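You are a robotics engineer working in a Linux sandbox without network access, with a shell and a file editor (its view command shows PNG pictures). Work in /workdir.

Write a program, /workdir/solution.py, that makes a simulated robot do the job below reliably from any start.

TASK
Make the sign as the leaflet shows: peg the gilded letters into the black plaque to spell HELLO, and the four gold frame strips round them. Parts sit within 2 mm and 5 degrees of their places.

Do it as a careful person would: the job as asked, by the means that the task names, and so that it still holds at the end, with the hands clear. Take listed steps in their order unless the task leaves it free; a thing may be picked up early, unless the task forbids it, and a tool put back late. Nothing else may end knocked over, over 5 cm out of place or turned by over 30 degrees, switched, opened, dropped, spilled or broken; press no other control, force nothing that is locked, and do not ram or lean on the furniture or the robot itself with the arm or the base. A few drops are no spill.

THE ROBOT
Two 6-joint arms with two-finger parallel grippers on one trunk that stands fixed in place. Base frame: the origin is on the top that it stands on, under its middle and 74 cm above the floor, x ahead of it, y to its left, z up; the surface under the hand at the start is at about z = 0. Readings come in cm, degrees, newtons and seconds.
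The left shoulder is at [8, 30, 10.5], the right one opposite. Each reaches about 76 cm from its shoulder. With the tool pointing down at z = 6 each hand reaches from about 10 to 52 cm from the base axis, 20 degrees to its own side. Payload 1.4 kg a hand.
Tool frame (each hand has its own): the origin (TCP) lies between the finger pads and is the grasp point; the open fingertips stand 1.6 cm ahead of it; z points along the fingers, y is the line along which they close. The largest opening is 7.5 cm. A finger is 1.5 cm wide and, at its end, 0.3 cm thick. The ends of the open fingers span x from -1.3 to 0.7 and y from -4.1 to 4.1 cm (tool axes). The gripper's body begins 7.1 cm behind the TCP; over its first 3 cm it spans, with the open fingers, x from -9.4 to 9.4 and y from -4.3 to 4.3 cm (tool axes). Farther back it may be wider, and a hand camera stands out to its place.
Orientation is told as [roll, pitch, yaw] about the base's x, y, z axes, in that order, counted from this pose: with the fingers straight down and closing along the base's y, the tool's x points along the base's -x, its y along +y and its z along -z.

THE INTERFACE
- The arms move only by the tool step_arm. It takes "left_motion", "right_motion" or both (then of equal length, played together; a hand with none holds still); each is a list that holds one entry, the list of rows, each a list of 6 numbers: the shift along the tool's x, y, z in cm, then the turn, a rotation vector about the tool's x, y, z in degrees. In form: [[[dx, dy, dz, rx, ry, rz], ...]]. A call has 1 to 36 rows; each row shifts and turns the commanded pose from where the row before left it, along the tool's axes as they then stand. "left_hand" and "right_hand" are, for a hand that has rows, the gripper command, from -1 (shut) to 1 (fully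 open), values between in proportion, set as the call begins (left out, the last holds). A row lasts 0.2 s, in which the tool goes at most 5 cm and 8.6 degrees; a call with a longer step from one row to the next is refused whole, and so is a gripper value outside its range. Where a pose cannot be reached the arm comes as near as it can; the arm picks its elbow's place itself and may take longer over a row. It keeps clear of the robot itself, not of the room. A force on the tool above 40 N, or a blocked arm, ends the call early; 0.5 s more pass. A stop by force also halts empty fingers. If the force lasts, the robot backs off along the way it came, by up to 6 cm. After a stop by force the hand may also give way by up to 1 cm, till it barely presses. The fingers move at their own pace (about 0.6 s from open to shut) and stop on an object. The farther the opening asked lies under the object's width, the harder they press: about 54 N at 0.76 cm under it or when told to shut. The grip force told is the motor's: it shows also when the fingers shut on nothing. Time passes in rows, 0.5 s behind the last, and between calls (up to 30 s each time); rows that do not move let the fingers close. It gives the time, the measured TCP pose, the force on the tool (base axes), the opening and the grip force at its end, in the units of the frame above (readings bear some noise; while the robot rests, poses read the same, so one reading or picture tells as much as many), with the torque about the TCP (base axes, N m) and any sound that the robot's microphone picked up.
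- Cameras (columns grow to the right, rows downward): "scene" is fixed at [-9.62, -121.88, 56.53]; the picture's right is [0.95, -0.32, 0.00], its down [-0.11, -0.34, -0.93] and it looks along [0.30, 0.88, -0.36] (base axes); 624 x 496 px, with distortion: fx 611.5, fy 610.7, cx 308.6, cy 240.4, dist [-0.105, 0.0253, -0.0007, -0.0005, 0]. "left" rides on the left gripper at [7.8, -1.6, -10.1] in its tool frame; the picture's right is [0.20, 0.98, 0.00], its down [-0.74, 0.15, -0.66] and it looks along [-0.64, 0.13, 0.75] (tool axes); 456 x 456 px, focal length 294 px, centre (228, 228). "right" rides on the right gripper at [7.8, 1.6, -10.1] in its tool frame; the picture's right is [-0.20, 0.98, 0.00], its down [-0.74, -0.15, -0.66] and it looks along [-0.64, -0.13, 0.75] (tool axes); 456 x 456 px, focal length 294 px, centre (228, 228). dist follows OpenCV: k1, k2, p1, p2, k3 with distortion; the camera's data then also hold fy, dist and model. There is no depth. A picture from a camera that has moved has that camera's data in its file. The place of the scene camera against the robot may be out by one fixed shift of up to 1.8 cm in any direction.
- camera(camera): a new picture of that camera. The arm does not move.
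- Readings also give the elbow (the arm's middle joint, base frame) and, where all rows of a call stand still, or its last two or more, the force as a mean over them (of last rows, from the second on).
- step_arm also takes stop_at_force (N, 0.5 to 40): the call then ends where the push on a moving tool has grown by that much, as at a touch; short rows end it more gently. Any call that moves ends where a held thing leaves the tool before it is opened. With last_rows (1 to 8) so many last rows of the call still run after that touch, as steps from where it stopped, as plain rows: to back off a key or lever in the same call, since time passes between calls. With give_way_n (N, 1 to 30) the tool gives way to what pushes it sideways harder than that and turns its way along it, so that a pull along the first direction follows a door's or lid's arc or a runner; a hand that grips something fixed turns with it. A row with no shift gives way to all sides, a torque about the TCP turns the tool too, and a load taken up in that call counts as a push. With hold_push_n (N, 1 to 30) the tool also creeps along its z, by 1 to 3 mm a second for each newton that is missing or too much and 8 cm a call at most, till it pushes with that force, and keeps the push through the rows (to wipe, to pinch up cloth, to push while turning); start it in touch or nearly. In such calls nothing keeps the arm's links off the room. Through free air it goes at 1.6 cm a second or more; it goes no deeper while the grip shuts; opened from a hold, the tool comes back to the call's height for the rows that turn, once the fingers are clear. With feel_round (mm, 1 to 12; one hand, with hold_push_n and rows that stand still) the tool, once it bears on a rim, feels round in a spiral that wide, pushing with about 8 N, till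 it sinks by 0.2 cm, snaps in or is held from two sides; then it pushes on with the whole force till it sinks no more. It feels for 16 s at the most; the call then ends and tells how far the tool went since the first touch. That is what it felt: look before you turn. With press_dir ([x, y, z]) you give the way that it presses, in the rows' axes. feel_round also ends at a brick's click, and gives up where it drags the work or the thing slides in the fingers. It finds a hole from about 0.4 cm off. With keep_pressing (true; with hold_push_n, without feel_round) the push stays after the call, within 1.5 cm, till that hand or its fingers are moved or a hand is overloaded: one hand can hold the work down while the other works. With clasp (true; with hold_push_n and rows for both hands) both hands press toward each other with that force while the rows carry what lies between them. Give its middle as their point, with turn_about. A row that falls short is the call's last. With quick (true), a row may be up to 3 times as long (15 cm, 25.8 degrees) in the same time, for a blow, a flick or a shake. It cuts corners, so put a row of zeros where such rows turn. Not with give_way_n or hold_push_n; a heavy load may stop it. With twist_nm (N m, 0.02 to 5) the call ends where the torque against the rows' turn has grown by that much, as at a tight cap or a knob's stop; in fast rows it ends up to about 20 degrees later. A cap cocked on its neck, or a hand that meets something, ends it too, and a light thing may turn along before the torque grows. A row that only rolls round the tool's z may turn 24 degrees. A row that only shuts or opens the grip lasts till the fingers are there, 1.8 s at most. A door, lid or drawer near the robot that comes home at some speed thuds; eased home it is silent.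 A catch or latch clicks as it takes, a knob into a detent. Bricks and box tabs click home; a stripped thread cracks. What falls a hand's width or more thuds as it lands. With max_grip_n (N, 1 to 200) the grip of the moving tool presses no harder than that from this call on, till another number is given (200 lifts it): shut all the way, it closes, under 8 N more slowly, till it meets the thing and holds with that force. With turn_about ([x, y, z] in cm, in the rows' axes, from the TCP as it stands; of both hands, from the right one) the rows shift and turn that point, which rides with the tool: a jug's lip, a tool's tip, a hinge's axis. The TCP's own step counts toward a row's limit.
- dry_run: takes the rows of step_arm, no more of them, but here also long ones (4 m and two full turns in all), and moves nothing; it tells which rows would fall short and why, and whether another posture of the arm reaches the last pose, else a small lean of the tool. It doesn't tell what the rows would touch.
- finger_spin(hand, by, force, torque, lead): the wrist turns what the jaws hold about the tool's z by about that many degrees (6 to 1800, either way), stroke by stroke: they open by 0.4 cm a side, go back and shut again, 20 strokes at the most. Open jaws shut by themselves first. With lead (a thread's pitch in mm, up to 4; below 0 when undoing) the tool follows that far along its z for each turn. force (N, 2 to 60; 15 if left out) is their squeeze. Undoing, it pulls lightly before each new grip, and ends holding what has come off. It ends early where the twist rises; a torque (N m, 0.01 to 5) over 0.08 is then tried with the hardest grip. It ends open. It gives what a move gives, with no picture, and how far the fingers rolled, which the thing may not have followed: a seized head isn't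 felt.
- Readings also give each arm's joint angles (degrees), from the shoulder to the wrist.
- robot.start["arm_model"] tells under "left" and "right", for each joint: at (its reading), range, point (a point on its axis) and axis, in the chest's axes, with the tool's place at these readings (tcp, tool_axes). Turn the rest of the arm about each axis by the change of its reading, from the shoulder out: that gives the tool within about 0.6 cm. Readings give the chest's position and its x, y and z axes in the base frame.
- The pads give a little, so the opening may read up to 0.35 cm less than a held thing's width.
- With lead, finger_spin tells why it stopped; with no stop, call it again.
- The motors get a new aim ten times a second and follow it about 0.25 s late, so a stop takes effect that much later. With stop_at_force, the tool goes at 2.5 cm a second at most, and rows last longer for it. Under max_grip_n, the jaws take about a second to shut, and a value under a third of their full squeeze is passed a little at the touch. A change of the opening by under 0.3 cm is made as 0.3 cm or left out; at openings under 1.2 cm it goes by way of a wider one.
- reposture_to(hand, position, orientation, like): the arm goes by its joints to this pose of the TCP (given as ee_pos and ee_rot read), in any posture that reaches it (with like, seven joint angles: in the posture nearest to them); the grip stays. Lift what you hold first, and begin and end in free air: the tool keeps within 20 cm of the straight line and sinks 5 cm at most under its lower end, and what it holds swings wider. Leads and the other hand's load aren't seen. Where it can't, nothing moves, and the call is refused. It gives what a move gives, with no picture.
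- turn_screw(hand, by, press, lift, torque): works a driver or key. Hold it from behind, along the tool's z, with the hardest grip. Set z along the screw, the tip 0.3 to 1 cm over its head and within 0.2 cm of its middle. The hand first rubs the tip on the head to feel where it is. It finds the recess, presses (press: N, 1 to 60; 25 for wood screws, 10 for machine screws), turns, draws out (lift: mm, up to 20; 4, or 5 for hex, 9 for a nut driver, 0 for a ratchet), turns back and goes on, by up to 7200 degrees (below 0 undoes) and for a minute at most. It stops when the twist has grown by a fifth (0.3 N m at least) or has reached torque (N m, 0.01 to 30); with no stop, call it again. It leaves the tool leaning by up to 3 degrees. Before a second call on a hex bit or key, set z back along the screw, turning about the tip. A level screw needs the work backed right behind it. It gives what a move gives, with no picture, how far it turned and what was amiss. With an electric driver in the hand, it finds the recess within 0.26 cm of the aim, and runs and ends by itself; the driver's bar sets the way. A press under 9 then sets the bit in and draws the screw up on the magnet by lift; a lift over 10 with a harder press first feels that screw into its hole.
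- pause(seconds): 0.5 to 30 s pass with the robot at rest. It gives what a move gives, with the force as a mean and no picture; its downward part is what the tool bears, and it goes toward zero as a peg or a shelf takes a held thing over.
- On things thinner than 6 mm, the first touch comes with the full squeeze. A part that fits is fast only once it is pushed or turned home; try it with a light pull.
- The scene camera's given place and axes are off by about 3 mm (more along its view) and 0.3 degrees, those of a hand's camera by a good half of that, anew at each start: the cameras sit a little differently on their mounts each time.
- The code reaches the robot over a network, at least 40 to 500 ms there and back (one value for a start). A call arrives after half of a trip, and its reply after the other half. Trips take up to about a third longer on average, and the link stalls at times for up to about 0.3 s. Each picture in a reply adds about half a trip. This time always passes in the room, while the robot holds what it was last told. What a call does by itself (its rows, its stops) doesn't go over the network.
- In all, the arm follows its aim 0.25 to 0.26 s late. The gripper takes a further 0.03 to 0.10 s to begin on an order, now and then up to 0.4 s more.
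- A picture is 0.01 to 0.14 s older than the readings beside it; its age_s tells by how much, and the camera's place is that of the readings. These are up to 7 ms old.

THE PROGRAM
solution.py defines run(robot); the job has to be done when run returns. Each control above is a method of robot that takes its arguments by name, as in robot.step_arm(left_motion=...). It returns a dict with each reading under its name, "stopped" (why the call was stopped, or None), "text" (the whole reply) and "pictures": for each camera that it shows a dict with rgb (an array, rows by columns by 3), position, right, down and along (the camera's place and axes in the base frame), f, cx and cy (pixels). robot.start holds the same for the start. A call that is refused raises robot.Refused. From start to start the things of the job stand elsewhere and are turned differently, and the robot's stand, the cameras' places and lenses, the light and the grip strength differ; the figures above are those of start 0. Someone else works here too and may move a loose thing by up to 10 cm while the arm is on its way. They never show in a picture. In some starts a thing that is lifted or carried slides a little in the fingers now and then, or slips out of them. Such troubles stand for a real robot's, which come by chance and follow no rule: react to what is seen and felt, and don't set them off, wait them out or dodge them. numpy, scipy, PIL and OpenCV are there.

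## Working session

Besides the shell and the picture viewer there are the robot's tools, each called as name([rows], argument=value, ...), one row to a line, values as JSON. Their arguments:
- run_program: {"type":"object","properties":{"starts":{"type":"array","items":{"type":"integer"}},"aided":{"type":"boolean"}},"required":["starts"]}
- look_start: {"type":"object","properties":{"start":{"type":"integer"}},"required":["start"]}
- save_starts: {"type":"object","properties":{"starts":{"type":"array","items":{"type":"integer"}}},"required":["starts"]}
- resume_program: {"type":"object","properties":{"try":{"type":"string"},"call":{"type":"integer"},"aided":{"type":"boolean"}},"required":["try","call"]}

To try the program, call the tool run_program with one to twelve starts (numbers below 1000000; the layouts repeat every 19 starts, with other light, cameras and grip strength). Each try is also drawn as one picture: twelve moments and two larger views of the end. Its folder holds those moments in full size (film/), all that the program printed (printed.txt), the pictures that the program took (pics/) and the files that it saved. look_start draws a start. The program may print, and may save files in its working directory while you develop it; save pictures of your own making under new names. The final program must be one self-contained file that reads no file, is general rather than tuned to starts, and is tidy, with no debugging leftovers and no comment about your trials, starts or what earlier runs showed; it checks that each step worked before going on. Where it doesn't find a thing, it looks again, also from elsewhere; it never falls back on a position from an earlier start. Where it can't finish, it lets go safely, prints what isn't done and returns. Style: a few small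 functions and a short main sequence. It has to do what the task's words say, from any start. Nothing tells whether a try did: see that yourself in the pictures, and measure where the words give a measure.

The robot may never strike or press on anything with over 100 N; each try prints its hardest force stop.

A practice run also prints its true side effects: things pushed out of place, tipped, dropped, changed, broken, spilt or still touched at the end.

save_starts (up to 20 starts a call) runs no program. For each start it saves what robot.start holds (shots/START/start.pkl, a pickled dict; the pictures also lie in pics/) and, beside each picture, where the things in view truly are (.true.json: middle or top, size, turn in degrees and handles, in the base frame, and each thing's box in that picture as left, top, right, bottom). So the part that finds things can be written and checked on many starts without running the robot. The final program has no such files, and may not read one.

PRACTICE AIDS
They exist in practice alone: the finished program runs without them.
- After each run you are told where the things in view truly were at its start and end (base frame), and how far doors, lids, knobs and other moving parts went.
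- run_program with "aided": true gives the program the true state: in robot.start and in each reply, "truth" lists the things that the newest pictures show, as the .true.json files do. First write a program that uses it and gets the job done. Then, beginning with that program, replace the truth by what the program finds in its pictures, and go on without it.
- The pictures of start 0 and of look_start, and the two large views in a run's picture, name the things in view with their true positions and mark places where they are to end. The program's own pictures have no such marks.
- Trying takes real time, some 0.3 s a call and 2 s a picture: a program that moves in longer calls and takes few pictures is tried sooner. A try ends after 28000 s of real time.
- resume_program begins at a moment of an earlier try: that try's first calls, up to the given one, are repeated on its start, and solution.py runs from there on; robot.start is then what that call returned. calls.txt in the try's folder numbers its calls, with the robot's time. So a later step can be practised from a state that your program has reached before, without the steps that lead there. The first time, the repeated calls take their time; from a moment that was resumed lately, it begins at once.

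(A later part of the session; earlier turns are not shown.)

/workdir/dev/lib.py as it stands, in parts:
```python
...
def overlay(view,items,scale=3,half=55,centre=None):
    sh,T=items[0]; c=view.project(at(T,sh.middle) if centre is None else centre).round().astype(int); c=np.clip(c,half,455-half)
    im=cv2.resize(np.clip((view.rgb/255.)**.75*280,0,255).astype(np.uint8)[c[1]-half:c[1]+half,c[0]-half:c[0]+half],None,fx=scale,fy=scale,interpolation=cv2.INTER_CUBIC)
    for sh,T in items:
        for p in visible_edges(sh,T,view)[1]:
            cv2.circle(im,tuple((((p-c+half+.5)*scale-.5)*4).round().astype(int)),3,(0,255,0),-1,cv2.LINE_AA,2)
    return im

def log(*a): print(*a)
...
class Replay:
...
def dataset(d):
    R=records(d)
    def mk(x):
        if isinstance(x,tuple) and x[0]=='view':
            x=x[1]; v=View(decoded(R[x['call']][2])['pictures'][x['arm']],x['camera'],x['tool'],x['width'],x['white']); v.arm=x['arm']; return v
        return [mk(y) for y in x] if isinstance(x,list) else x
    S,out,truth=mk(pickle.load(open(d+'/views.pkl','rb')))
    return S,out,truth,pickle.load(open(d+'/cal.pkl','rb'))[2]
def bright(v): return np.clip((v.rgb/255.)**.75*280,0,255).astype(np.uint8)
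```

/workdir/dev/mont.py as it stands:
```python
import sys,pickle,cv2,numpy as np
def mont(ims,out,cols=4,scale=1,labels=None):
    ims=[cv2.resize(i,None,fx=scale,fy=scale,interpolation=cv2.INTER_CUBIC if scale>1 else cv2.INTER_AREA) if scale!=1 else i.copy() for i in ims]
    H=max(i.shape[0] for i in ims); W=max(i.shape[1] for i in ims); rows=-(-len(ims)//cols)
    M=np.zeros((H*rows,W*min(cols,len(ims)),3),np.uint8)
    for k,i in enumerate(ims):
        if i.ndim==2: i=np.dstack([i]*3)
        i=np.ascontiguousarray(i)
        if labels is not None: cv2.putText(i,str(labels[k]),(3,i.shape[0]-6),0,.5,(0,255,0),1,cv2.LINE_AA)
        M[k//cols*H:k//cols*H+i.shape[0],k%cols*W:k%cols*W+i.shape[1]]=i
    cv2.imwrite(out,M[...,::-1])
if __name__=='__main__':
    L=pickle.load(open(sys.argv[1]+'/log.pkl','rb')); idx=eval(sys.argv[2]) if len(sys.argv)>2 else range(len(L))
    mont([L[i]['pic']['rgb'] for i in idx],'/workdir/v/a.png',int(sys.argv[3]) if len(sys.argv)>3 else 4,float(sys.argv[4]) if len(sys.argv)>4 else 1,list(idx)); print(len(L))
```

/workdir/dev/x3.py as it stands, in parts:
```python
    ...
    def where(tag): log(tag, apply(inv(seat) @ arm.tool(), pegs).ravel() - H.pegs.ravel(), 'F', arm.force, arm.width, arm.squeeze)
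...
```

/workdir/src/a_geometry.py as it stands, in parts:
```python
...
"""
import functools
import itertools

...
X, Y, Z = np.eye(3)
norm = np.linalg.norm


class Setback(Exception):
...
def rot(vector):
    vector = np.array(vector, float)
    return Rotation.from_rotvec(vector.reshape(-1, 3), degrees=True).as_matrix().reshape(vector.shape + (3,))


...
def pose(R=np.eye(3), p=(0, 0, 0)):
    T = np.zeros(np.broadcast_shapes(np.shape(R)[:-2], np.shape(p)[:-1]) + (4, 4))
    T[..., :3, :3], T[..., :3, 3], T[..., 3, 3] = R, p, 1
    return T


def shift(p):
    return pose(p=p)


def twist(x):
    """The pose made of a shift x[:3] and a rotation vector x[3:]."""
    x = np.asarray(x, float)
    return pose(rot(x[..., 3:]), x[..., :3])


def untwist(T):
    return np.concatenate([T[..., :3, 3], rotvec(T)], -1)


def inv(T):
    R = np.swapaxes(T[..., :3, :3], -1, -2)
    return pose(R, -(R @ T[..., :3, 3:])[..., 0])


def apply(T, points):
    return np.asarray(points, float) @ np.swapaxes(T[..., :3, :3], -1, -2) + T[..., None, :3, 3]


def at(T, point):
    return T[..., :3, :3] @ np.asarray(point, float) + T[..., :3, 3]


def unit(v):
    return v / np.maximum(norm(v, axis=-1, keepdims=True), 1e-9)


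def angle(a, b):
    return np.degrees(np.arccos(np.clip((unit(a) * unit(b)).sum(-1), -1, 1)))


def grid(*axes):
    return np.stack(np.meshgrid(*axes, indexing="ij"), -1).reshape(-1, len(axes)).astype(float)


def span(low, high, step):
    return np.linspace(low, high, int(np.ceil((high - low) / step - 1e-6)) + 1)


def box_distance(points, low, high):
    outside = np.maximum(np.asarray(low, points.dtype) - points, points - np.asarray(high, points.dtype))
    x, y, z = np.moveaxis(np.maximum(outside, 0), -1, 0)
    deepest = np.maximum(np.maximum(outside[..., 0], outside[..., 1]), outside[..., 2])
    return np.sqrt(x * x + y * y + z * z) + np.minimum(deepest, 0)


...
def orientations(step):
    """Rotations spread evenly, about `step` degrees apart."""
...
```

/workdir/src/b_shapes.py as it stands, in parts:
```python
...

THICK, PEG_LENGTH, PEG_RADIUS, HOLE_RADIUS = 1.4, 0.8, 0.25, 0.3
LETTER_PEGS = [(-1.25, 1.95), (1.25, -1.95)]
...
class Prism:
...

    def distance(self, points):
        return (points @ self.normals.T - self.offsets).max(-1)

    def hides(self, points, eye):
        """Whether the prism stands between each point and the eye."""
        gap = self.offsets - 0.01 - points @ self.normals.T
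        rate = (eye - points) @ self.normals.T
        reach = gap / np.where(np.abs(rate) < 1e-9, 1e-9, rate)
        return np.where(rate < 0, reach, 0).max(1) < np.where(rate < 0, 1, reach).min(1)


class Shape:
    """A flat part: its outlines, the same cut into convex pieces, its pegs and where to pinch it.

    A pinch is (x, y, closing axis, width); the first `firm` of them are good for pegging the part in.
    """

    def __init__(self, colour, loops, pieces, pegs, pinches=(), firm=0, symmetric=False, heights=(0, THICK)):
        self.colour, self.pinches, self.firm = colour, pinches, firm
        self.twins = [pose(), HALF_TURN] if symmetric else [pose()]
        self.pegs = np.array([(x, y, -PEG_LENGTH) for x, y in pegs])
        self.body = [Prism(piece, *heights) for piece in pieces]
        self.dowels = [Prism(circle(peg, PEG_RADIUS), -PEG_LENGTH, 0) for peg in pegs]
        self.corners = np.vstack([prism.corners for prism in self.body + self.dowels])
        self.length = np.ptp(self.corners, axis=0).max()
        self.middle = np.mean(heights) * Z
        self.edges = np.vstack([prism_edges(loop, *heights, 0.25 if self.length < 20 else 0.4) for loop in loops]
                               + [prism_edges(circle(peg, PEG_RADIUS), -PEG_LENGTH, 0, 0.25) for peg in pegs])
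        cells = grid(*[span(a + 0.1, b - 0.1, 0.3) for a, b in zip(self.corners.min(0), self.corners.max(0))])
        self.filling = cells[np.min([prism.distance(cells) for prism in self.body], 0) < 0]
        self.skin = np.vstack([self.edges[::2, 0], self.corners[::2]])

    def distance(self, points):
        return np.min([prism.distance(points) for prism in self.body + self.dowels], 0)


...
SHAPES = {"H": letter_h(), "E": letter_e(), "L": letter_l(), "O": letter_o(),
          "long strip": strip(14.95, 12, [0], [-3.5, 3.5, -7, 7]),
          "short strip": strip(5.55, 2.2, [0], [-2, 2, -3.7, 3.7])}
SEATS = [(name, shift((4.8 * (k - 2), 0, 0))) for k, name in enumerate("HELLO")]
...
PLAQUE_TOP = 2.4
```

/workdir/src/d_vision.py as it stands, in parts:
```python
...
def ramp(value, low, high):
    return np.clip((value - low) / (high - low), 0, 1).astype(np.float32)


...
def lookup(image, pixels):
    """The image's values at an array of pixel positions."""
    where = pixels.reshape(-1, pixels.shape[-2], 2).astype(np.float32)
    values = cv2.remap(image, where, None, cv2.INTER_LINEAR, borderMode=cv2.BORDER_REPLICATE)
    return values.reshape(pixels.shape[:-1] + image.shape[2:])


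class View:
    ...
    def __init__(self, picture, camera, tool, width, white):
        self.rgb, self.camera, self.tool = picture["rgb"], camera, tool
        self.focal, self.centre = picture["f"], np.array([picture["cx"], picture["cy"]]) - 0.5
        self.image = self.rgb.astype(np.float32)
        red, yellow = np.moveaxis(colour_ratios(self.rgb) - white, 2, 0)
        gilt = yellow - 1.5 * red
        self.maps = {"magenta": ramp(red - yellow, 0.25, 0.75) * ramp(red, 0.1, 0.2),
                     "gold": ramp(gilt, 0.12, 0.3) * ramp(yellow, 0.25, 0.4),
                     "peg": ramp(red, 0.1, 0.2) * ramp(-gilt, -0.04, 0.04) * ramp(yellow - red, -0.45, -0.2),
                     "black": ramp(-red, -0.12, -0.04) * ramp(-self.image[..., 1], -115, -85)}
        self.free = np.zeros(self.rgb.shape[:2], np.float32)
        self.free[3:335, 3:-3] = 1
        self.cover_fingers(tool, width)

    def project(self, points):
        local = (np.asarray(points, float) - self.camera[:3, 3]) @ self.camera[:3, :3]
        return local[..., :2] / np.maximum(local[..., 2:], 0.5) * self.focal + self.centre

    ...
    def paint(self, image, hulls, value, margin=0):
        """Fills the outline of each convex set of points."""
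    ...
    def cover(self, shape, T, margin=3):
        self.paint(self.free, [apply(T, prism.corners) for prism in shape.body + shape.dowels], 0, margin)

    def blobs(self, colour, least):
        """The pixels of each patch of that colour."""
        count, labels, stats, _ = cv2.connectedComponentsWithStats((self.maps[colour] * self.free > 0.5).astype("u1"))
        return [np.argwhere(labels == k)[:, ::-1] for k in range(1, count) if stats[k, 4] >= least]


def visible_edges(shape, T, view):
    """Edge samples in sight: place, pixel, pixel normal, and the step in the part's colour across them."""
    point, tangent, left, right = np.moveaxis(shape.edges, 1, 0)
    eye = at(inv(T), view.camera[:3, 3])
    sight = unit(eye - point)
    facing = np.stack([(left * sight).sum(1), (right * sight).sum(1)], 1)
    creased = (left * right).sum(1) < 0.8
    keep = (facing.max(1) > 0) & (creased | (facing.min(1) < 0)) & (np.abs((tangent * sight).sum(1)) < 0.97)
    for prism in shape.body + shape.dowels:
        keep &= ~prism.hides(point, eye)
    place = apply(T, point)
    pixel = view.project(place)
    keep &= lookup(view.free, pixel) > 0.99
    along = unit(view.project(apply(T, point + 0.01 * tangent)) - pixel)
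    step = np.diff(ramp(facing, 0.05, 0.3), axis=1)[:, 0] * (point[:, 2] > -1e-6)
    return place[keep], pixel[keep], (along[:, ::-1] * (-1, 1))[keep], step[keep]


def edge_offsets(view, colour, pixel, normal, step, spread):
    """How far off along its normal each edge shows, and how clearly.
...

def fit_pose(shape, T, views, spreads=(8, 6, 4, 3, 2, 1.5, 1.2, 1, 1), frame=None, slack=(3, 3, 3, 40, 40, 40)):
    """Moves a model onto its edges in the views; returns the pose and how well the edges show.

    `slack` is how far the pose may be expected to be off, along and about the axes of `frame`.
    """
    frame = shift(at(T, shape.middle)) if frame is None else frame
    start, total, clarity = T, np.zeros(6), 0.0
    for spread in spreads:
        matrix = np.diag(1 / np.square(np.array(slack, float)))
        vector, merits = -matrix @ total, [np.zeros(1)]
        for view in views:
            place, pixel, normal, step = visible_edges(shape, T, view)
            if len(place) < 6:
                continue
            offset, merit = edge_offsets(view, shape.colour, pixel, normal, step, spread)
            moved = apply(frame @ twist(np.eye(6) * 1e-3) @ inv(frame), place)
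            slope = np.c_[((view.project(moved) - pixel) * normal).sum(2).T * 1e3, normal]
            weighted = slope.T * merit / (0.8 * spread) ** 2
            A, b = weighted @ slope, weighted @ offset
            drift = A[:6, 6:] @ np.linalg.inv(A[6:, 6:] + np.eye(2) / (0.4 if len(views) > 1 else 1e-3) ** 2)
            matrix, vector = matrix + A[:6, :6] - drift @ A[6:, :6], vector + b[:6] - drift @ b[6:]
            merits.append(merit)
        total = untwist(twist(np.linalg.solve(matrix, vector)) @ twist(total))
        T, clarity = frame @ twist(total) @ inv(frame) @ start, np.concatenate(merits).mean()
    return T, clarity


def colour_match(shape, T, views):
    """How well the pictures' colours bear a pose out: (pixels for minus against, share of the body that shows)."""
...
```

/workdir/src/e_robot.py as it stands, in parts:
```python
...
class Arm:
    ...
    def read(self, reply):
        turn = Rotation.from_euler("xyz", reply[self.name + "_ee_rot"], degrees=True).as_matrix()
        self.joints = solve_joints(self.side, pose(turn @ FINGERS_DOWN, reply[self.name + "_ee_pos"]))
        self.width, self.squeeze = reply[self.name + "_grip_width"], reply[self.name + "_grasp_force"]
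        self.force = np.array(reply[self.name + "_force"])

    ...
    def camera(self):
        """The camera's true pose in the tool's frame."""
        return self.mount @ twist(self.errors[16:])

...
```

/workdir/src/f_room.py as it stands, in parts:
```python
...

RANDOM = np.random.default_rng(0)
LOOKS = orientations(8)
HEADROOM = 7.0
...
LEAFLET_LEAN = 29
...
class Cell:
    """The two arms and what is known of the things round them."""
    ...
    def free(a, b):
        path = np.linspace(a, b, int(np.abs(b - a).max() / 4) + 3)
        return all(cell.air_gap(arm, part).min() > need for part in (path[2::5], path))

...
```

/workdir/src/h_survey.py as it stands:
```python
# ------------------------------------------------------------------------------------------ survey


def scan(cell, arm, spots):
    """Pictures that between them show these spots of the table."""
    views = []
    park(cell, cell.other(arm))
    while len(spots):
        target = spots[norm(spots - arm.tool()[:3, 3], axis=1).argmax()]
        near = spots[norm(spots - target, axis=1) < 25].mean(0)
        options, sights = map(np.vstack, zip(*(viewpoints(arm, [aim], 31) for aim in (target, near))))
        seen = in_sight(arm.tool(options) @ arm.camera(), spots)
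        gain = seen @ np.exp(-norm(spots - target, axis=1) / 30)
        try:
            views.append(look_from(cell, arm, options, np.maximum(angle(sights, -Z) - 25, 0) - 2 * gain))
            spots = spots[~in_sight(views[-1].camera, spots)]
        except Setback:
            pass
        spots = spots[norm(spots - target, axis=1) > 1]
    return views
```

View /workdir/v/a.png

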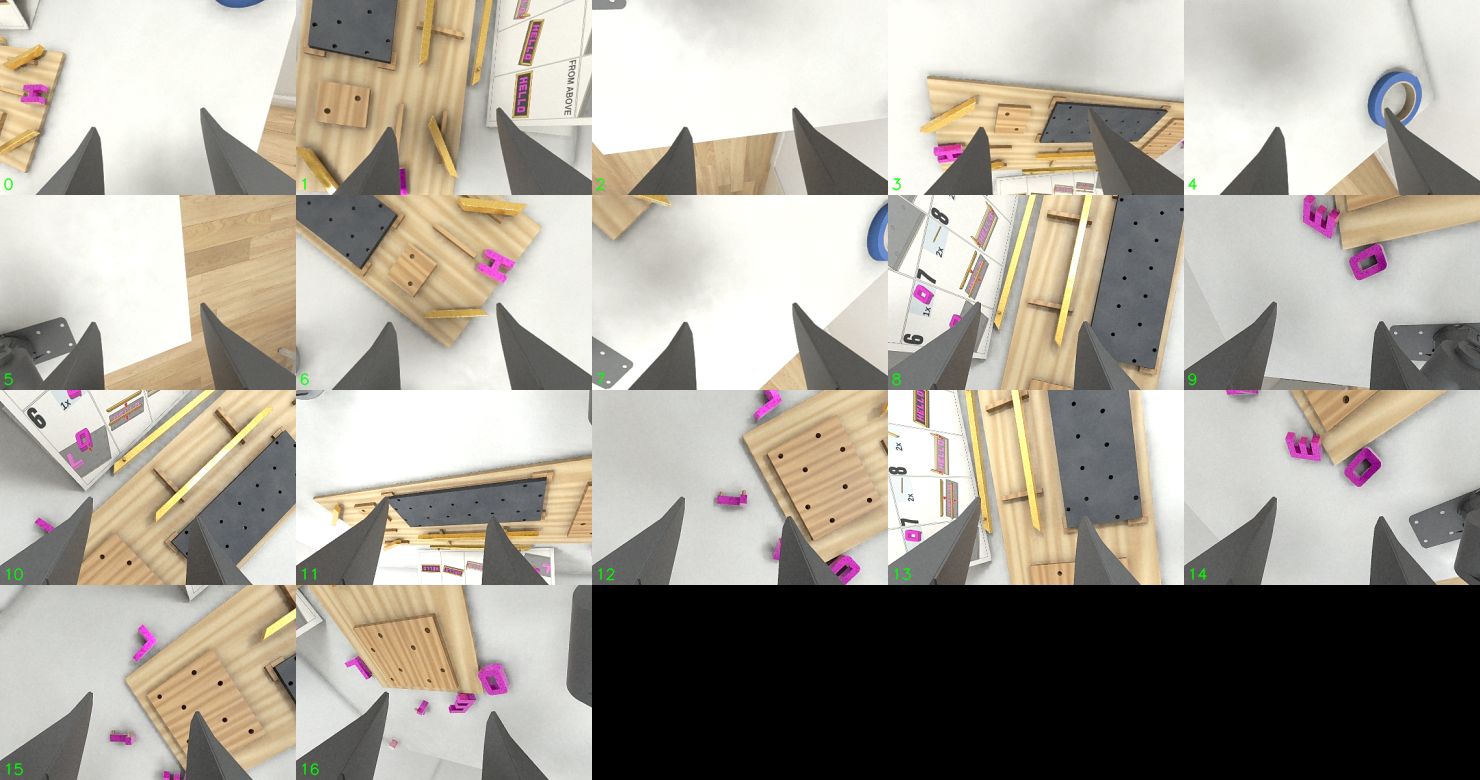

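```bash
cd /workdir && python - <<'E'
exec(open('/workdir/dev/lib.py').read())
ims=[]
for s,ks in ((0,(0,2,3)),(13,(1,)),(15,(0,3))):
  S,out,truth,P=dataset(f'runs/012_start{s}')
  st=[(t,V) for t,V in out if 'strip' in t['name']]
  for k in ks:
    t,V=st[k]; print(t)
    for v in V:
        if 'long' in t['name']: ims.append(cv2.resize(bright(v)[:230],None,fx=.8,fy=.8,interpolation=cv2.INTER_AREA))
        else: ims.append(cv2.resize(bright(v)[20:180,70:386],(365,184),interpolation=cv2.INTER_CUBIC))
mont(ims,'v/a.png',4)
E
```

```text
{'name': 'long frame strip', 'centre': [40.7, -5.0, 2.4], 'size': [29.9, 1.2, 2.2], 'yaw': -90.0, 'tilt': 0, 'foot_top_z': [1.3, 3.5]}
{'name': 'short frame strip', 'centre': [37.0, -29.4, 2.3], 'size': [11.1, 1.2, 2.2], 'yaw': -147.0, 'tilt': 4, 'foot_top_z': [0.9, 3.8]}
{'name': 'short frame strip', 'centre': [40.6, -44.7, 1.1], 'size': [11.1, 1.2, 2.2], 'yaw': 166.0, 'tilt': 180, 'foot_top_z': [0.0, 2.2]}
{'name': 'long frame strip', 'centre': [51.0, 9.1, 1.1], 'size': [29.9, 1.2, 2.2], 'yaw': 87.0, 'tilt': 180, 'foot_top_z': [0.0, 2.2]}
{'name': 'long frame strip', 'centre': [40.7, 5.0, 2.4], 'size': [29.9, 1.2, 2.2], 'yaw': -90.0, 'tilt': 0, 'foot_top_z': [1.3, 3.5]}
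{'name': 'short frame strip', 'centre': [29.3, -26.0, 2.2], 'size': [11.1, 1.2, 2.2], 'yaw': -21.0, 'tilt': 0, 'foot_top_z': [1.1, 3.3]}
```

View /workdir/v/a.png

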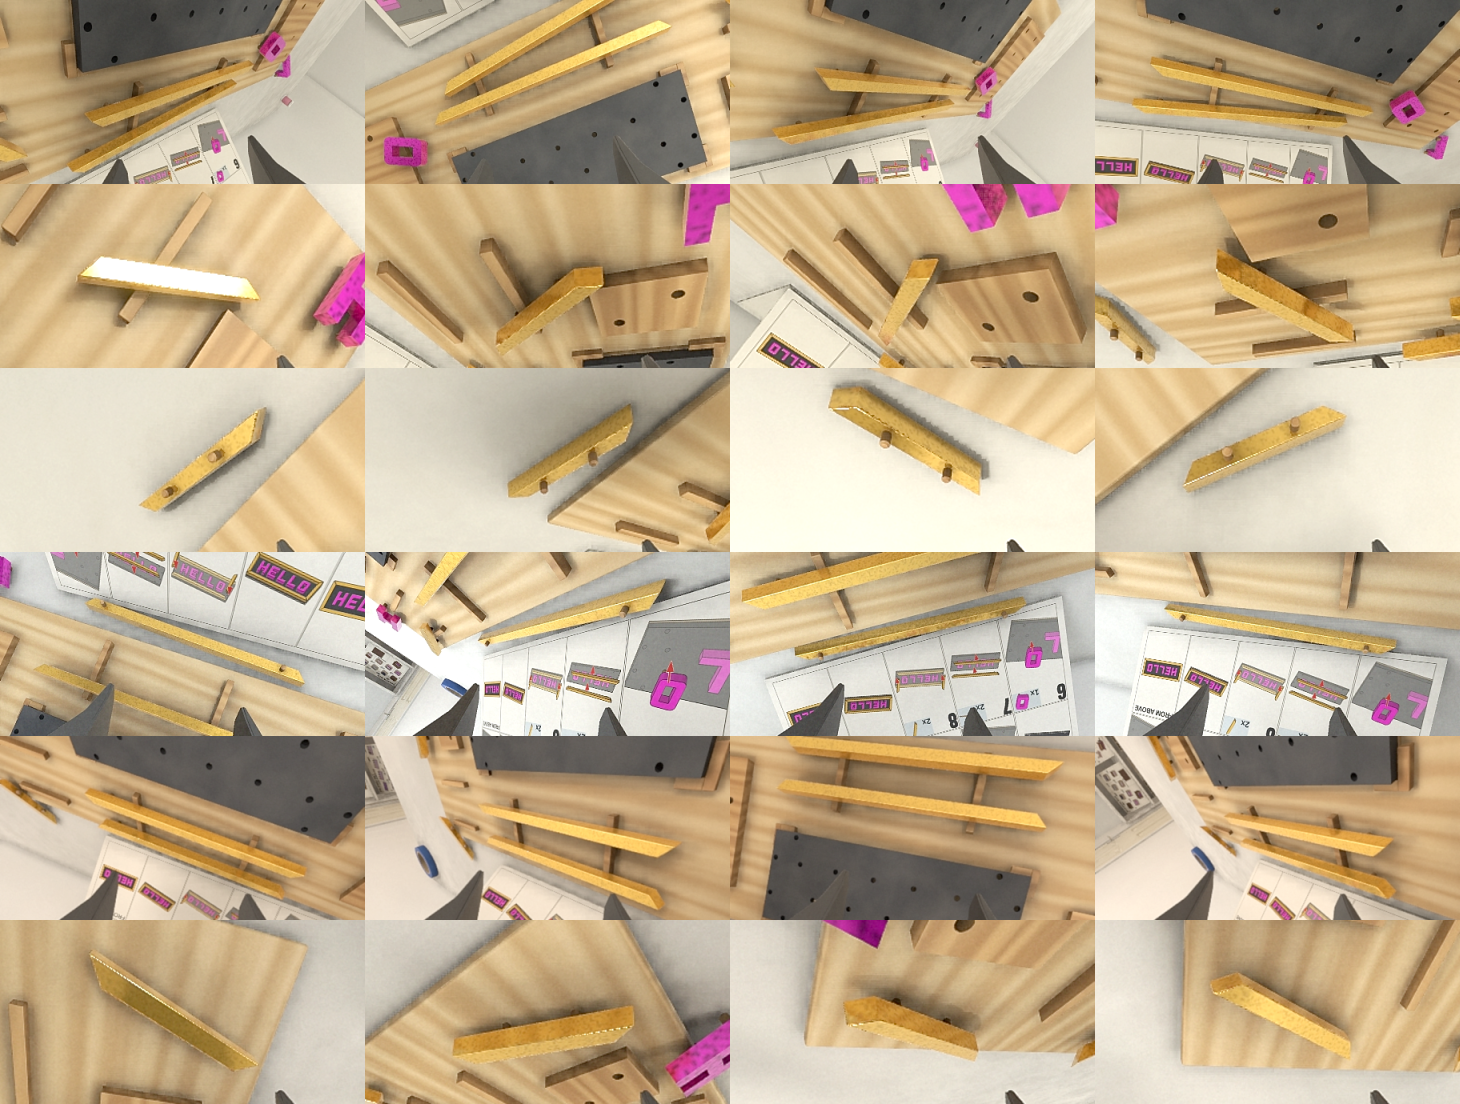

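```bash
cd /workdir && cat >> dev/lib.py <<'E'
def true_frame(truth,P):
    t=[t for t in truth if 'plaque' in t['name']][0]
    return P@inv(pose(rot(t['yaw']*Z),(*t['centre'][:2],2.4)))
E
cat > dev/t22.py <<'E'
exec(open('/workdir/dev/lib.py').read())
ims=[]
for s,ks in ((0,(3,)),(15,(3,)),(13,(2,))):
  S,out,truth,P=dataset(f'runs/012_start{s}'); W=true_frame(truth,P)
  st=[(t,V) for t,V in out if 'strip' in t['name']]
  for k in ks:
    t,V=st[k]; sh=SHAPES[t['name'].replace('frame ','')]; best=[]
    for fl in (0,180):
        T0=W@pose(rot((t['yaw']+fl)*Z)@rot(t['tilt']*X),t['centre'])@shift(-.3*Z)
        T,c=fit_pose(sh,T0,V); best.append((c,T)); print(t['centre'],fl,round(c,2),untwist(inv(T0)@T),colour_match(sh,T,V))
    T=max(best,key=lambda b:b[0])[1]
    for v in V: ims.append(overlay(v,[(sh,T)],2.5,72))
mont(ims,'v/a.png',4)
E
python dev/t22.py
```

```text
[40.6, -44.7, 1.1] 0 0.43 [-0.08 -0.11  0.07 -1.48  0.06  0.58] (np.float32(3316.9893), np.float32(0.6725294))
[40.6, -44.7, 1.1] 180 0.5 [ 0.14  0.1   0.11  1.72 -0.07  0.55] (np.float32(3588.9102), np.float32(0.69337994))
[29.3, -26.0, 2.2] 0 0.39 [ 0.06 -0.14  0.06 -2.16  0.3   0.07] (np.float32(4506.9746), np.float32(0.70604753))
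[29.3, -26.0, 2.2] 180 0.5 [-0.04  0.04  0.04 -1.03 -0.11  0.4 ] (np.float32(5060.135), np.float32(0.7332922))
[45.3, -17.4, 2.4] 0 0.38 [ 0.42 -0.13 -0.1  -0.88 -0.3   0.62] (np.float32(3341.7644), np.float32(0.6498021))
[45.3, -17.4, 2.4] 180 0.49 [ 0.01  0.05 -0.06 -0.87  0.31  0.58] (np.float32(3692.7385), np.float32(0.6789051))
```

View /workdir/v/a.png

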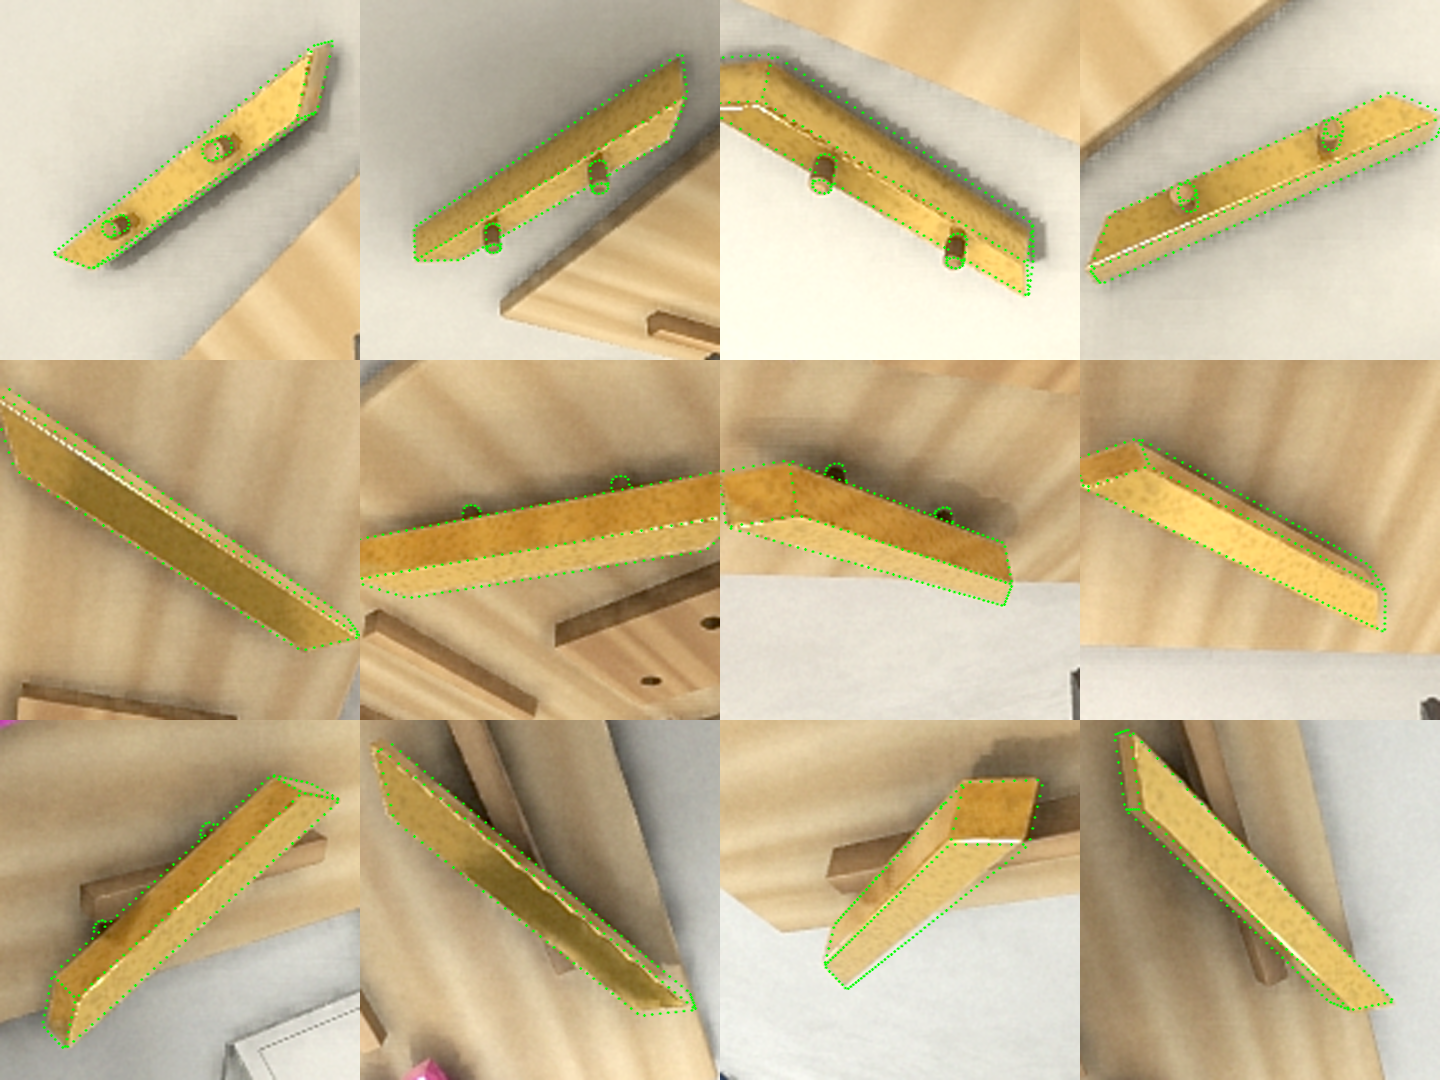

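```bash
cd /workdir && cat > dev/t23.py <<'E'
exec(open('/workdir/dev/lib.py').read())
ims=[]
for s in (0,13,15):
  S,out,truth,P=dataset(f'runs/012_start{s}'); W=true_frame(truth,P)
  L=[t for t in truth if 'leaflet' in t['name']][0]; V=S
  g=grid([0],np.arange(30,-30,-.1),np.arange(33,-2,-.1)).reshape(600,350,3).transpose(1,0,2)
  def rect(T,g,f):
    pts=apply(T,g); out=[];ws=[]
    for v in V:
        px=v.project(pts); w=lookup(v.free,px)*(((pts-v.camera[:3,3])@v.camera[:3,2])>5); out.append(f(v,px)); ws.append(w)
    return np.array(out),np.array(ws)
  best=[]
  for d in np.arange(-10,-6,.25):
   for lean in (20,23,26,29,32):
    T=W@pose(rot((L['yaw'] + 90) * Z), (*L['centre'][:2], 0)) @ shift((d, 0, 0)) @ pose(rot(lean * Y))
    m,w=rect(T,g[::4,::4],lambda v,px:lookup(v.maps['magenta'],px)); m=m*w
    best.append(((m.sum(0)**2-(m**2).sum(0)).sum(),d,lean,T))
  best.sort(key=lambda b:-b[0]); print([(round(float(b[0])),float(b[1]),b[2]) for b in best[:4]]); T=best[0][3]
  m,w=rect(T,g,lambda v,px:lookup(v.image,px)); im=((m*w[...,None]).sum(0)/(w.sum(0)[...,None]+1e-3)).astype('u1')
  for y in (90,300,510): im[:,y:y+1:1][::4]=(0,255,0)
  im[330,::4]=(0,255,0)
  ims.append(im)
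mont(ims,'v/a.png',3,.8)
E
python dev/t23.py
```

```text
[(2400, -8.5, 20), (2383, -8.75, 23), (2319, -8.75, 20), (2303, -9.0, 23)]
[(1401, -9.75, 29), (1378, -10.0, 29), (1374, -9.5, 26), (1350, -10.0, 32)]
[(2003, -9.5, 26), (1978, -10.0, 29), (1970, -9.75, 29), (1957, -8.75, 20)]
```

View /workdir/v/a.png

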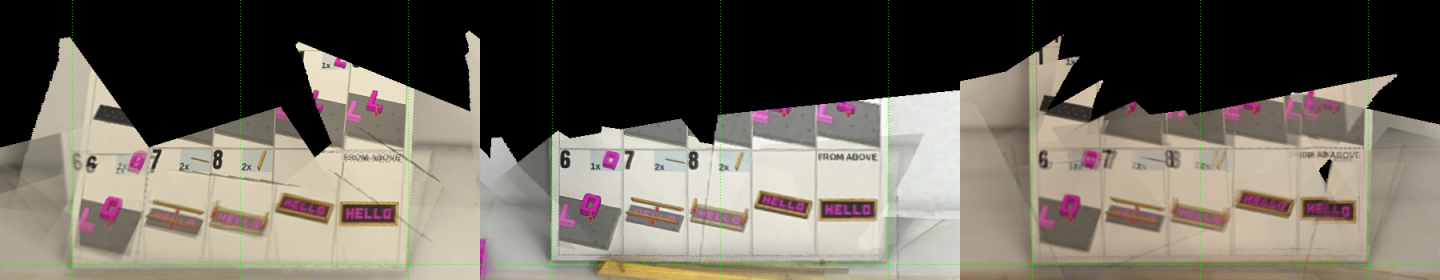

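```bash
cd /workdir && cat > dev/t24.py <<'E'
exec(open('/workdir/dev/lib.py').read())
for s in (13,15):
  S,out,truth,P=dataset(f'runs/012_start{s}'); W=true_frame(truth,P)
  L=[t for t in truth if 'leaflet' in t['name']][0]
  g=grid([0],np.arange(23,-23,-.1),np.arange(12,0,-.1)).reshape(460,120,3)
  T=W@pose(rot((L['yaw'] + 90) * Z), (*L['centre'][:2], 0)) @ shift((-9.7, 0, 0)) @ pose(rot(29 * Y)); pts=apply(T,g); a=b=0
  for v in S:
    px=v.project(pts); w=lookup(v.free,px)*(((pts-v.camera[:3,3])@v.camera[:3,2])>5); a=a+w*lookup(v.maps['magenta'],px); b=b+w
  m=cv2.GaussianBlur(a/(b+1e-3),(0,0),3); n,lab=cv2.connectedComponents((m>.2).astype('u1'))
  for k in range(1,n):
    p=g[lab==k][:,1:]; c=p.mean(0); w,v=np.linalg.eigh(np.cov(p.T)); print(s,len(p),c-1.4*w[1]**.5*v[:,1],c+1.4*w[1]**.5*v[:,1],m[lab==k].mean().round(2))
E
python dev/t24.py
```

```text
13 565 [18.95  4.59] [19.58  7.03] 0.57
13 888 [16.57  5.99] [15.91  8.53] 0.66
13 12 [13.75 11.96] [13.3  11.92] 0.22
13 127 [10.19  6.61] [8.7  6.34] 0.28
13 19 [8.43 5.06] [8.46 5.47] 0.23
13 49 [6.31 5.87] [5.71 5.69] 0.26
13 689 [2.56 6.38] [-2.05  5.37] 0.42
13 923 [-5.6   8.01] [-10.15   7.06] 0.58
13 1262 [-13.37   6.79] [-18.5    6.74] 0.64
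15 603 [18.99  4.55] [19.69  6.97] 0.56
15 915 [16.78  5.97] [15.88  8.43] 0.67
15 9 [13.77 11.97] [13.38 11.94] 0.22
15 157 [10.19  6.64] [8.59 6.38] 0.3
15 14 [8.37 5.2 ] [8.37 5.5 ] 0.22
15 62 [6.25 5.95] [5.59 5.76] 0.28
15 742 [2.39 6.45] [-2.14  5.52] 0.46
15 968 [-5.73  8.2 ] [-10.3    7.31] 0.55
15 1238 [-13.65   7.07] [-18.44   6.61] 0.58
```

```bash
cd /workdir && python - <<'E'
p='/workdir/src/a_geometry.py'; s=open(p).read(); s=s.replace('import functools\nimport itertools','import collections\nimport copy\nimport functools\nimport itertools'); open(p,'w').write(s)

p='/workdir/src/b_shapes.py'; s=open(p).read()
s=s.replace('THICK, PEG_LENGTH, PEG_RADIUS, HOLE_RADIUS = 1.4, 0.8, 0.25, 0.3','THICK, PEG_LENGTH, PEG_RADIUS, HOLE_RADIUS = 1.4, 0.8, 0.28, 0.33')
i=s.index("        cells = grid(*[span(a + 0.1"); j=s.index("        self.skin =")
s=s[:i]+'''        self.patches, self.areas = self.surface(loops, *heights)
'''+s[j:]
s=s.replace('''    def distance(self, points):
        return np.min([prism.distance(points) for prism in self.body + self.dowels], 0)
''','''    def distance(self, points):
        return np.min([prism.distance(points) for prism in self.body + self.dowels], 0)

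    def surface(self, loops, low, high):
        """Small patches that make up the body's faces: their middles, and their normals times their areas."""
        cells = grid(*[span(a + 0.28, b - 0.28, 0.65) for a, b in zip(self.corners.min(0), self.corners.max(0))][:2])
        cells = np.c_[cells, np.full(len(cells), (low + high) / 2)]
        cells = cells[self.distance(cells) < 0] * (1, 1, 0)
        area = sum(cv2.contourArea(np.float32(loop), True) for loop in loops) / len(cells)
        rows = [(cell + z * Z, area * way * Z) for cell in cells for z, way in ((low, -1), (high, 1))]
        for loop in loops:
            for a, b in zip(np.c_[loop, np.zeros(len(loop))], np.roll(np.c_[loop, np.zeros(len(loop))], -1, 0)):
                count = int(norm(b - a) / 0.7) + 1
                rows += [(a + (b - a) * (k + 0.5) / count + (low + part * (high - low)) * Z,
                          np.cross(b - a, Z) * (high - low) / 2 / count) for k in range(count) for part in (0.25, 0.75)]
        return np.moveaxis(np.float32(rows), 1, 0)
''')
open(p,'w').write(s)

p='/workdir/src/d_vision.py'; s=open(p).read()
i=s.index('def fit_pose')
s=s[:i]+'''Fit = collections.namedtuple("Fit", "pose clarity evidence showing")


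def fit_pose(shape, T, views, spreads=(6, 4, 3, 2, 1.5, 1.2, 1, 1), frame=None, slack=(3, 3, 3, 40, 40, 40)):
    """Moves a model onto its edges in the views, each of which may be off by a pixel or two against the others.

    `slack` is how far the pose may be expected to be off, along and about the axes of `frame`.
    """
    frame = shift(at(T, shape.middle)) if frame is None else frame
    start, views, total = T, [copy.copy(view) for view in views], np.zeros(6 + 2 * len(views))
    prior = np.diag(np.r_[slack, [1 if len(views) > 1 else 1e-3] * 2 * len(views)] ** -2.0)
    for spread in spreads:
        matrix, vector, merits = prior.copy(), -prior @ total, [np.zeros(1)]
        for k, view in enumerate(views):
            place, pixel, normal, step = visible_edges(shape, T, view)
            if len(place) < 6:
                continue
            offset, merit = edge_offsets(view, shape.colour, pixel, normal, step, spread)
            moved = apply(frame @ twist(np.eye(6) * 1e-3) @ inv(frame), place)
            slope = np.zeros((len(total), len(place)))
            slope[:6], slope[6 + 2 * k:8 + 2 * k] = ((view.project(moved) - pixel) * normal).sum(2) * 1e3, normal.T
            weighted = slope * merit / spread ** 2
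            matrix, vector = matrix + weighted @ slope.T, vector + weighted @ offset
            merits.append(merit)
        change = np.linalg.solve(matrix, vector)
        total = np.r_[untwist(twist(change[:6]) @ twist(total[:6])), total[6:] + change[6:]]
        T = frame @ twist(total[:6]) @ inv(frame) @ start
        for view, drift in zip(views, change[6:].reshape(-1, 2)):
            view.centre = view.centre + drift
    merits, (agreement, showing) = np.concatenate(merits), colour_match(shape, T, views)
    return Fit(T, merits.mean(), np.array([(merits - 0.25).sum(), agreement]), showing)


def colour_match(shape, T, views):
    """How far the colours bear a pose out, in square cm, and the share of the body that shows its colour."""
    score = seen = expected = 0.0
    for view in views:
        body, pegs = ([apply(T, prism.corners) for prism in prisms] for prisms in (shape.body, shape.dowels))
        eye = at(inv(T), view.camera[:3, 3])
        labels = np.zeros(view.free.shape, np.uint8)
        for hulls, label in [(pegs, 2), (body, 1)][::1 if eye[2] > 0 else -1]:
            view.paint(labels, hulls, label)
        labels[view.free < 1] = 0
        own = view.votes(shape.colour)[labels == 1]
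        wood = np.minimum(view.maps["peg"][labels == 2], 1 - view.maps[shape.colour][labels == 2])
        score += (own.sum() + 2 * (wood - 0.5).sum()) * (norm(eye) / view.focal) ** 2
        seen, expected = seen + (own + 0.4).sum(), expected + len(own)
    return score, seen / max(expected, 150)


def rough_scores(shape, poses, views, maps):
    """For many poses at once, the votes of the pixels that the part would cover."""
    total = 0
    for view, votes in zip(views, maps):
        local = (inv(view.camera) @ poses).astype(np.float32)
        x, y, z = np.moveaxis(local[:, :3, :3] @ shape.patches.T + local[:, :3, 3:], 1, 0)
        facing = np.maximum(unit(inv(local)[:, :3, 3]).astype(np.float32) @ shape.areas.T, 0)
        pixels = np.stack([x, y], -1) * (view.focal / z[..., None]) + view.centre.astype(np.float32)
        total = total + (lookup(votes, pixels) * facing).sum(1)
    return total


def search(shape, poses, views, keep):
    """The best few unlike poses that trial and error makes of these."""
    maps = [cv2.GaussianBlur(view.votes(shape.colour), (0, 0), 2) for view in views]
    lever = np.array([1, 5 / max(shape.length, 5), 5 / max(shape.length, 5)])
    for count, step in ((12, 1), (6, 0.7), (3, 0.5), (2, 0.35), (2, 0.25), (1, 0)):
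        poses = poses[np.argsort(-rough_scores(shape, poses, views, maps))[:60 * keep]]
        poses = poses[unlike(shape, poses, count * keep)]
        moves = RANDOM.normal(0, step, (len(poses), 24, 6)) * np.r_[0.3, 0.3, 0.3, 9 * lever]
        moves[:, 0] = 0
        if step:
            poses = (poses[:, None] @ twist(moves)).reshape(-1, 4, 4)
    return poses


def unlike(shape, poses, count):
    """The places in the list of the first poses that are not turned much like an earlier one."""
    chosen, fresh = [], np.ones(len(poses), bool)
    while fresh.any() and len(chosen) < count:
        chosen.append(fresh.argmax())
        for twin in shape.twins:
            fresh &= (poses[:, :3, :3] * (poses[chosen[-1]] @ twin)[:3, :3]).sum((1, 2)) < 2.75
    return chosen


'''
s=s.replace('''    def project(self, points):''','''    def votes(self, colour):
        """What each pixel says for or against a part of that colour; glare says little."""
        glare = (self.rgb.min(2) > 225) & (self.rgb.max(2) > 250)
        return np.maximum(self.maps[colour] - 0.4, np.where(glare, -0.1, -0.4)).astype(np.float32) * self.free

    def project(self, points):''')
i=s.index('    def blobs'); j=s.index('def visible_edges'); s=s[:i].rstrip()+'\n\n\n'+s[j:]
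s=s.replace('''        self.free = np.zeros(self.rgb''','''        self.glare = ramp(self.image.min(2), 215, 235) * ramp(self.image.max(2), 245, 252)
        self.free = np.zeros(self.rgb''').replace('''        glare = (self.rgb.min(2) > 225) & (self.rgb.max(2) > 250)
        return np.maximum(self.maps[colour] - 0.4, np.where(glare, -0.1, -0.4)).astype(np.float32) * self.free
''','''        return (np.maximum(self.maps[colour], 0.3 * self.glare) - 0.4) * self.free
''')
open(p,'w').write(s)
p='/workdir/src/f_room.py'; s=open(p).read(); s=s.replace('RANDOM = np.random.default_rng(0)\n',''); open(p,'w').write(s)
p='/workdir/src/a_geometry.py'; s=open(p).read(); s=s.replace('norm = np.linalg.norm\n','norm = np.linalg.norm\nRANDOM = np.random.default_rng(0)\n'); open(p,'w').write(s)
E
cat >> src/h_survey.py <<'E'
def sample(views, colour, points, blur):
    """For each view the colour's strength at the points, and whether the view shows them."""
    for view in views:
        pixels = view.project(points)
        ahead = (points - view.camera[:3, 3]) @ view.camera[:3, 2] > 8
        yield lookup(cv2.GaussianBlur(view.maps[colour], (0, 0), blur), pixels), lookup(view.free, pixels) * ahead


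def find_leaflet(cell, views):
    """The pose of the leaflet's foot, from the row of printed letters near it."""
    prints = np.vstack([np.linspace((0, *a), (0, *b), 3) for a, b in PRINTS])
    best = np.array([24.0, 0, 0])
    for step, reach, blur in ((0.8, (9, 14, 4), 6), (0.2, (4, 4, 4), 3)):
        trials = best + grid(*[np.arange(-k, k + 1) for k in reach]) * step * (1, 1, 2.5)
        stands = pose(rot((90 + trials[:, 2:]) * Z), trials[:, [1, 0, 2]] * (1, 1, 0) - PLAQUE_TOP * Z)
        stands = cell.plaque @ stands @ pose(rot(LEAFLET_LEAN * Y))
        strength, shown = np.moveaxis(list(sample(views, "magenta", apply(stands, prints), blur)), 1, 0)
        scores = ((np.minimum(strength, 0.4) * shown).sum(0) / (shown.sum(0) + 0.5)).mean(1)
        best = trials[scores.argmax()]
    return stands[scores.argmax()] if scores.max() > 0.15 else None


def top_view(cell, views, colour):
    """A map of the table's loose things of that colour, and the place of each of its cells."""
    places = grid(np.arange(0, 66, 0.4), np.arange(-66, 66, 0.4), [2]).reshape(165, -1, 3)
    total = weights = 1e-6
    for view, (strength, shown) in zip(views, sample(views, colour, places, 1)):
        clear = np.ones_like(view.free)
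        if cell.leaflet is not None:
            sheet = [grid([0], (y, y + 7), (z, z + 3)) for y in range(-21, 21, 7) for z in range(3, 30, 3)]
            view.paint(clear, apply(cell.leaflet, sheet), 0)
        for part in cell.parts:
            view.paint(clear, [apply(part.pose, prism.corners) for prism in part.shape.body], 0, 4)
        pixels = view.project(places)
        weight = shown * lookup(clear * (1 - 0.9 * view.glare), pixels) * unit(view.camera[:3, 3] - places)[..., 2] ** 6
        total, weights = total + strength * weight, weights + weight
    return np.float32(total / (weights + 0.01)), places


def bar(length, width, turn):
    """A filter that averages a map over a bar turned by that angle."""
    reach = np.arange(-int(length / 0.8) - 1, int(length / 0.8) + 2) * 0.4
    local = grid(reach, reach, [0]) @ rot(turn * Z)
    inside = ramp(-box_distance(local, (-length / 2, -width / 2, -1), (length / 2, width / 2, 1)), -0.2, 0.2)
    return inside.reshape(len(reach), -1) / inside.sum()


def leads(cell, views):
    """Where unknown parts seem to lie: the names they may have, and a rough pose."""
    found = []
    for colour, kinds in (("magenta", [("HELO", 3, 3, 0.15)]), ("gold", [(["long strip"], 28, 0.8, 0.55),
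                                                                       (["short strip"], 9.5, 0.8, 0.45)])):
        image, places = top_view(cell, views, colour)
        for names, length, width, least in kinds:
            turns = np.arange(0, 180, 2 if length > 3 else 180)
            filters = [bar(length, width, turn) for turn in turns]
            for _ in range(8):
                matches = np.array([cv2.filter2D(image, -1, kernel) for kernel in filters])
                best = np.unravel_index(matches.argmax(), matches.shape)
                if matches[best] < least:
                    break
                T = pose(rot(turns[best[0]] * Z), places[best[1:]])
                found.append((names, T))
                half = np.array([length, width, 1]) / 2
                image[box_distance(apply(inv(T), places), -half, half) < (1.2 if length > 3 else 2.2)] = 0
    return found


def first_guesses(shape, T, views):
    """Poses to start the search from, given a rough one."""
    if shape.colour == "gold":
        moves = RANDOM.normal(0, 1, (1500, 6)) * (0.7, 0.6, 0.7, 0, 130 / shape.length, 50 / shape.length)
        rolls = rot(RANDOM.integers(0, 2, (1500, 1)) * 180 * Z) @ rot(RANDOM.integers(0, 8, (1500, 1)) * 45 * X)
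        return T @ twist(moves) @ pose(rolls) @ shift(-shape.middle)
    places = T[:3, 3] + grid(span(-2.5, 2.5, 0.3), span(-2.5, 2.5, 0.3), span(-1.3, 2.5, 0.3))
    votes = sum(np.log(strength + 0.02) * shown for strength, shown in sample(views, shape.colour, places, 16))
    return pose(TURNS, places[votes.argmax()]) @ shift(-shape.patches.mean(0))


def recognise(cell, names, T, views):
    """The best fits of the named parts near a rough pose, as (score, name, fit), the best first."""
    fits = []
    for name in names:
        shape = SHAPES[name]
        for start in search(shape, first_guesses(shape, T, views), views, 8 if shape.colour == "gold" else 4):
            fits.append((name, fit_pose(shape, start, views)))
    return fits


E
python - <<'E'
p='/workdir/src/h_survey.py'; s=open(p).read()
s=s.replace('''survey

''','''survey

TURNS = orientations(20)
# The printed letters along the leaflet's lower row, as strokes: to the left of its middle, and up the sheet.
PRINTS = [((19, 4.6), (19.6, 7)), ((16.7, 6), (15.9, 8.5)), ((2.5, 6.4), (-2.1, 5.4)), ((-5.7, 8.1), (-10.2, 7.2)),
          ((-13.5, 6.9), (-18.5, 6.7))]

''',1); open(p,'w').write(s)
E
cat > dev/t25.py <<'E'
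exec(open('/workdir/dev/lib.py').read())
for d in sys.argv[1:]:
  S,out,truth,P=dataset(d); W=true_frame(truth,P); cell=Cell(Replay(d)); cell.plaque=P
  L=[t for t in truth if 'leaflet' in t['name']][0]; t0=time.time()
  T=W@pose(rot((L['yaw'] + 90) * Z), (*L['centre'][:2], 0)) @ shift((-9.7, 0, 0)) @ pose(rot(29 * Y))
  cell.leaflet=find_leaflet(cell,S); print(d,'leaflet',untwist(inv(T)@cell.leaflet),round(time.time()-t0,1)); t0=time.time()
  C=np.array([at(W,t['centre']) for t,V in out]); o=[]
  for n,T in leads(cell,S):
    k=norm(C-T[:3,3],axis=1).argmin(); o.append(f"{n[0][:2]}{k}:{norm((C[k]-T[:3,3])[:2]):.1f}")
  print('  ',len(out),o,round(time.time()-t0,1))
E
python dev/t25.py runs/012_start{0,13,15}
```

```text
runs/012_start0 leaflet [ 0.07 -0.1   0.04  0.24 -0.   -0.44] 0.1
   9 ['H2:0.9', 'H3:0.2', 'H7:0.5', 'H0:0.5', 'H1:1.6', 'H0:32.8', 'lo5:0.7', 'lo4:0.4', 'sh6:0.2', 'sh8:0.4'] 2.0
runs/012_start13 leaflet [ 0.17 -0.07  0.09 -0.    0.    0.  ] 0.1
   9 ['H1:0.7', 'H8:0.3', 'H2:1.0', 'H3:1.3', 'H0:0.6', 'lo5:0.5', 'lo4:0.2', 'sh6:0.5', 'sh7:0.1'] 2.0
runs/012_start15 leaflet [-0.   -0.03 -0.   -0.    0.    0.  ] 0.1
   9 ['H2:0.9', 'H6:0.2', 'H3:0.7', 'H0:1.2', 'H1:0.9', 'lo5:0.4', 'lo4:0.5', 'sh8:0.4', 'sh7:0.5'] 1.9
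```

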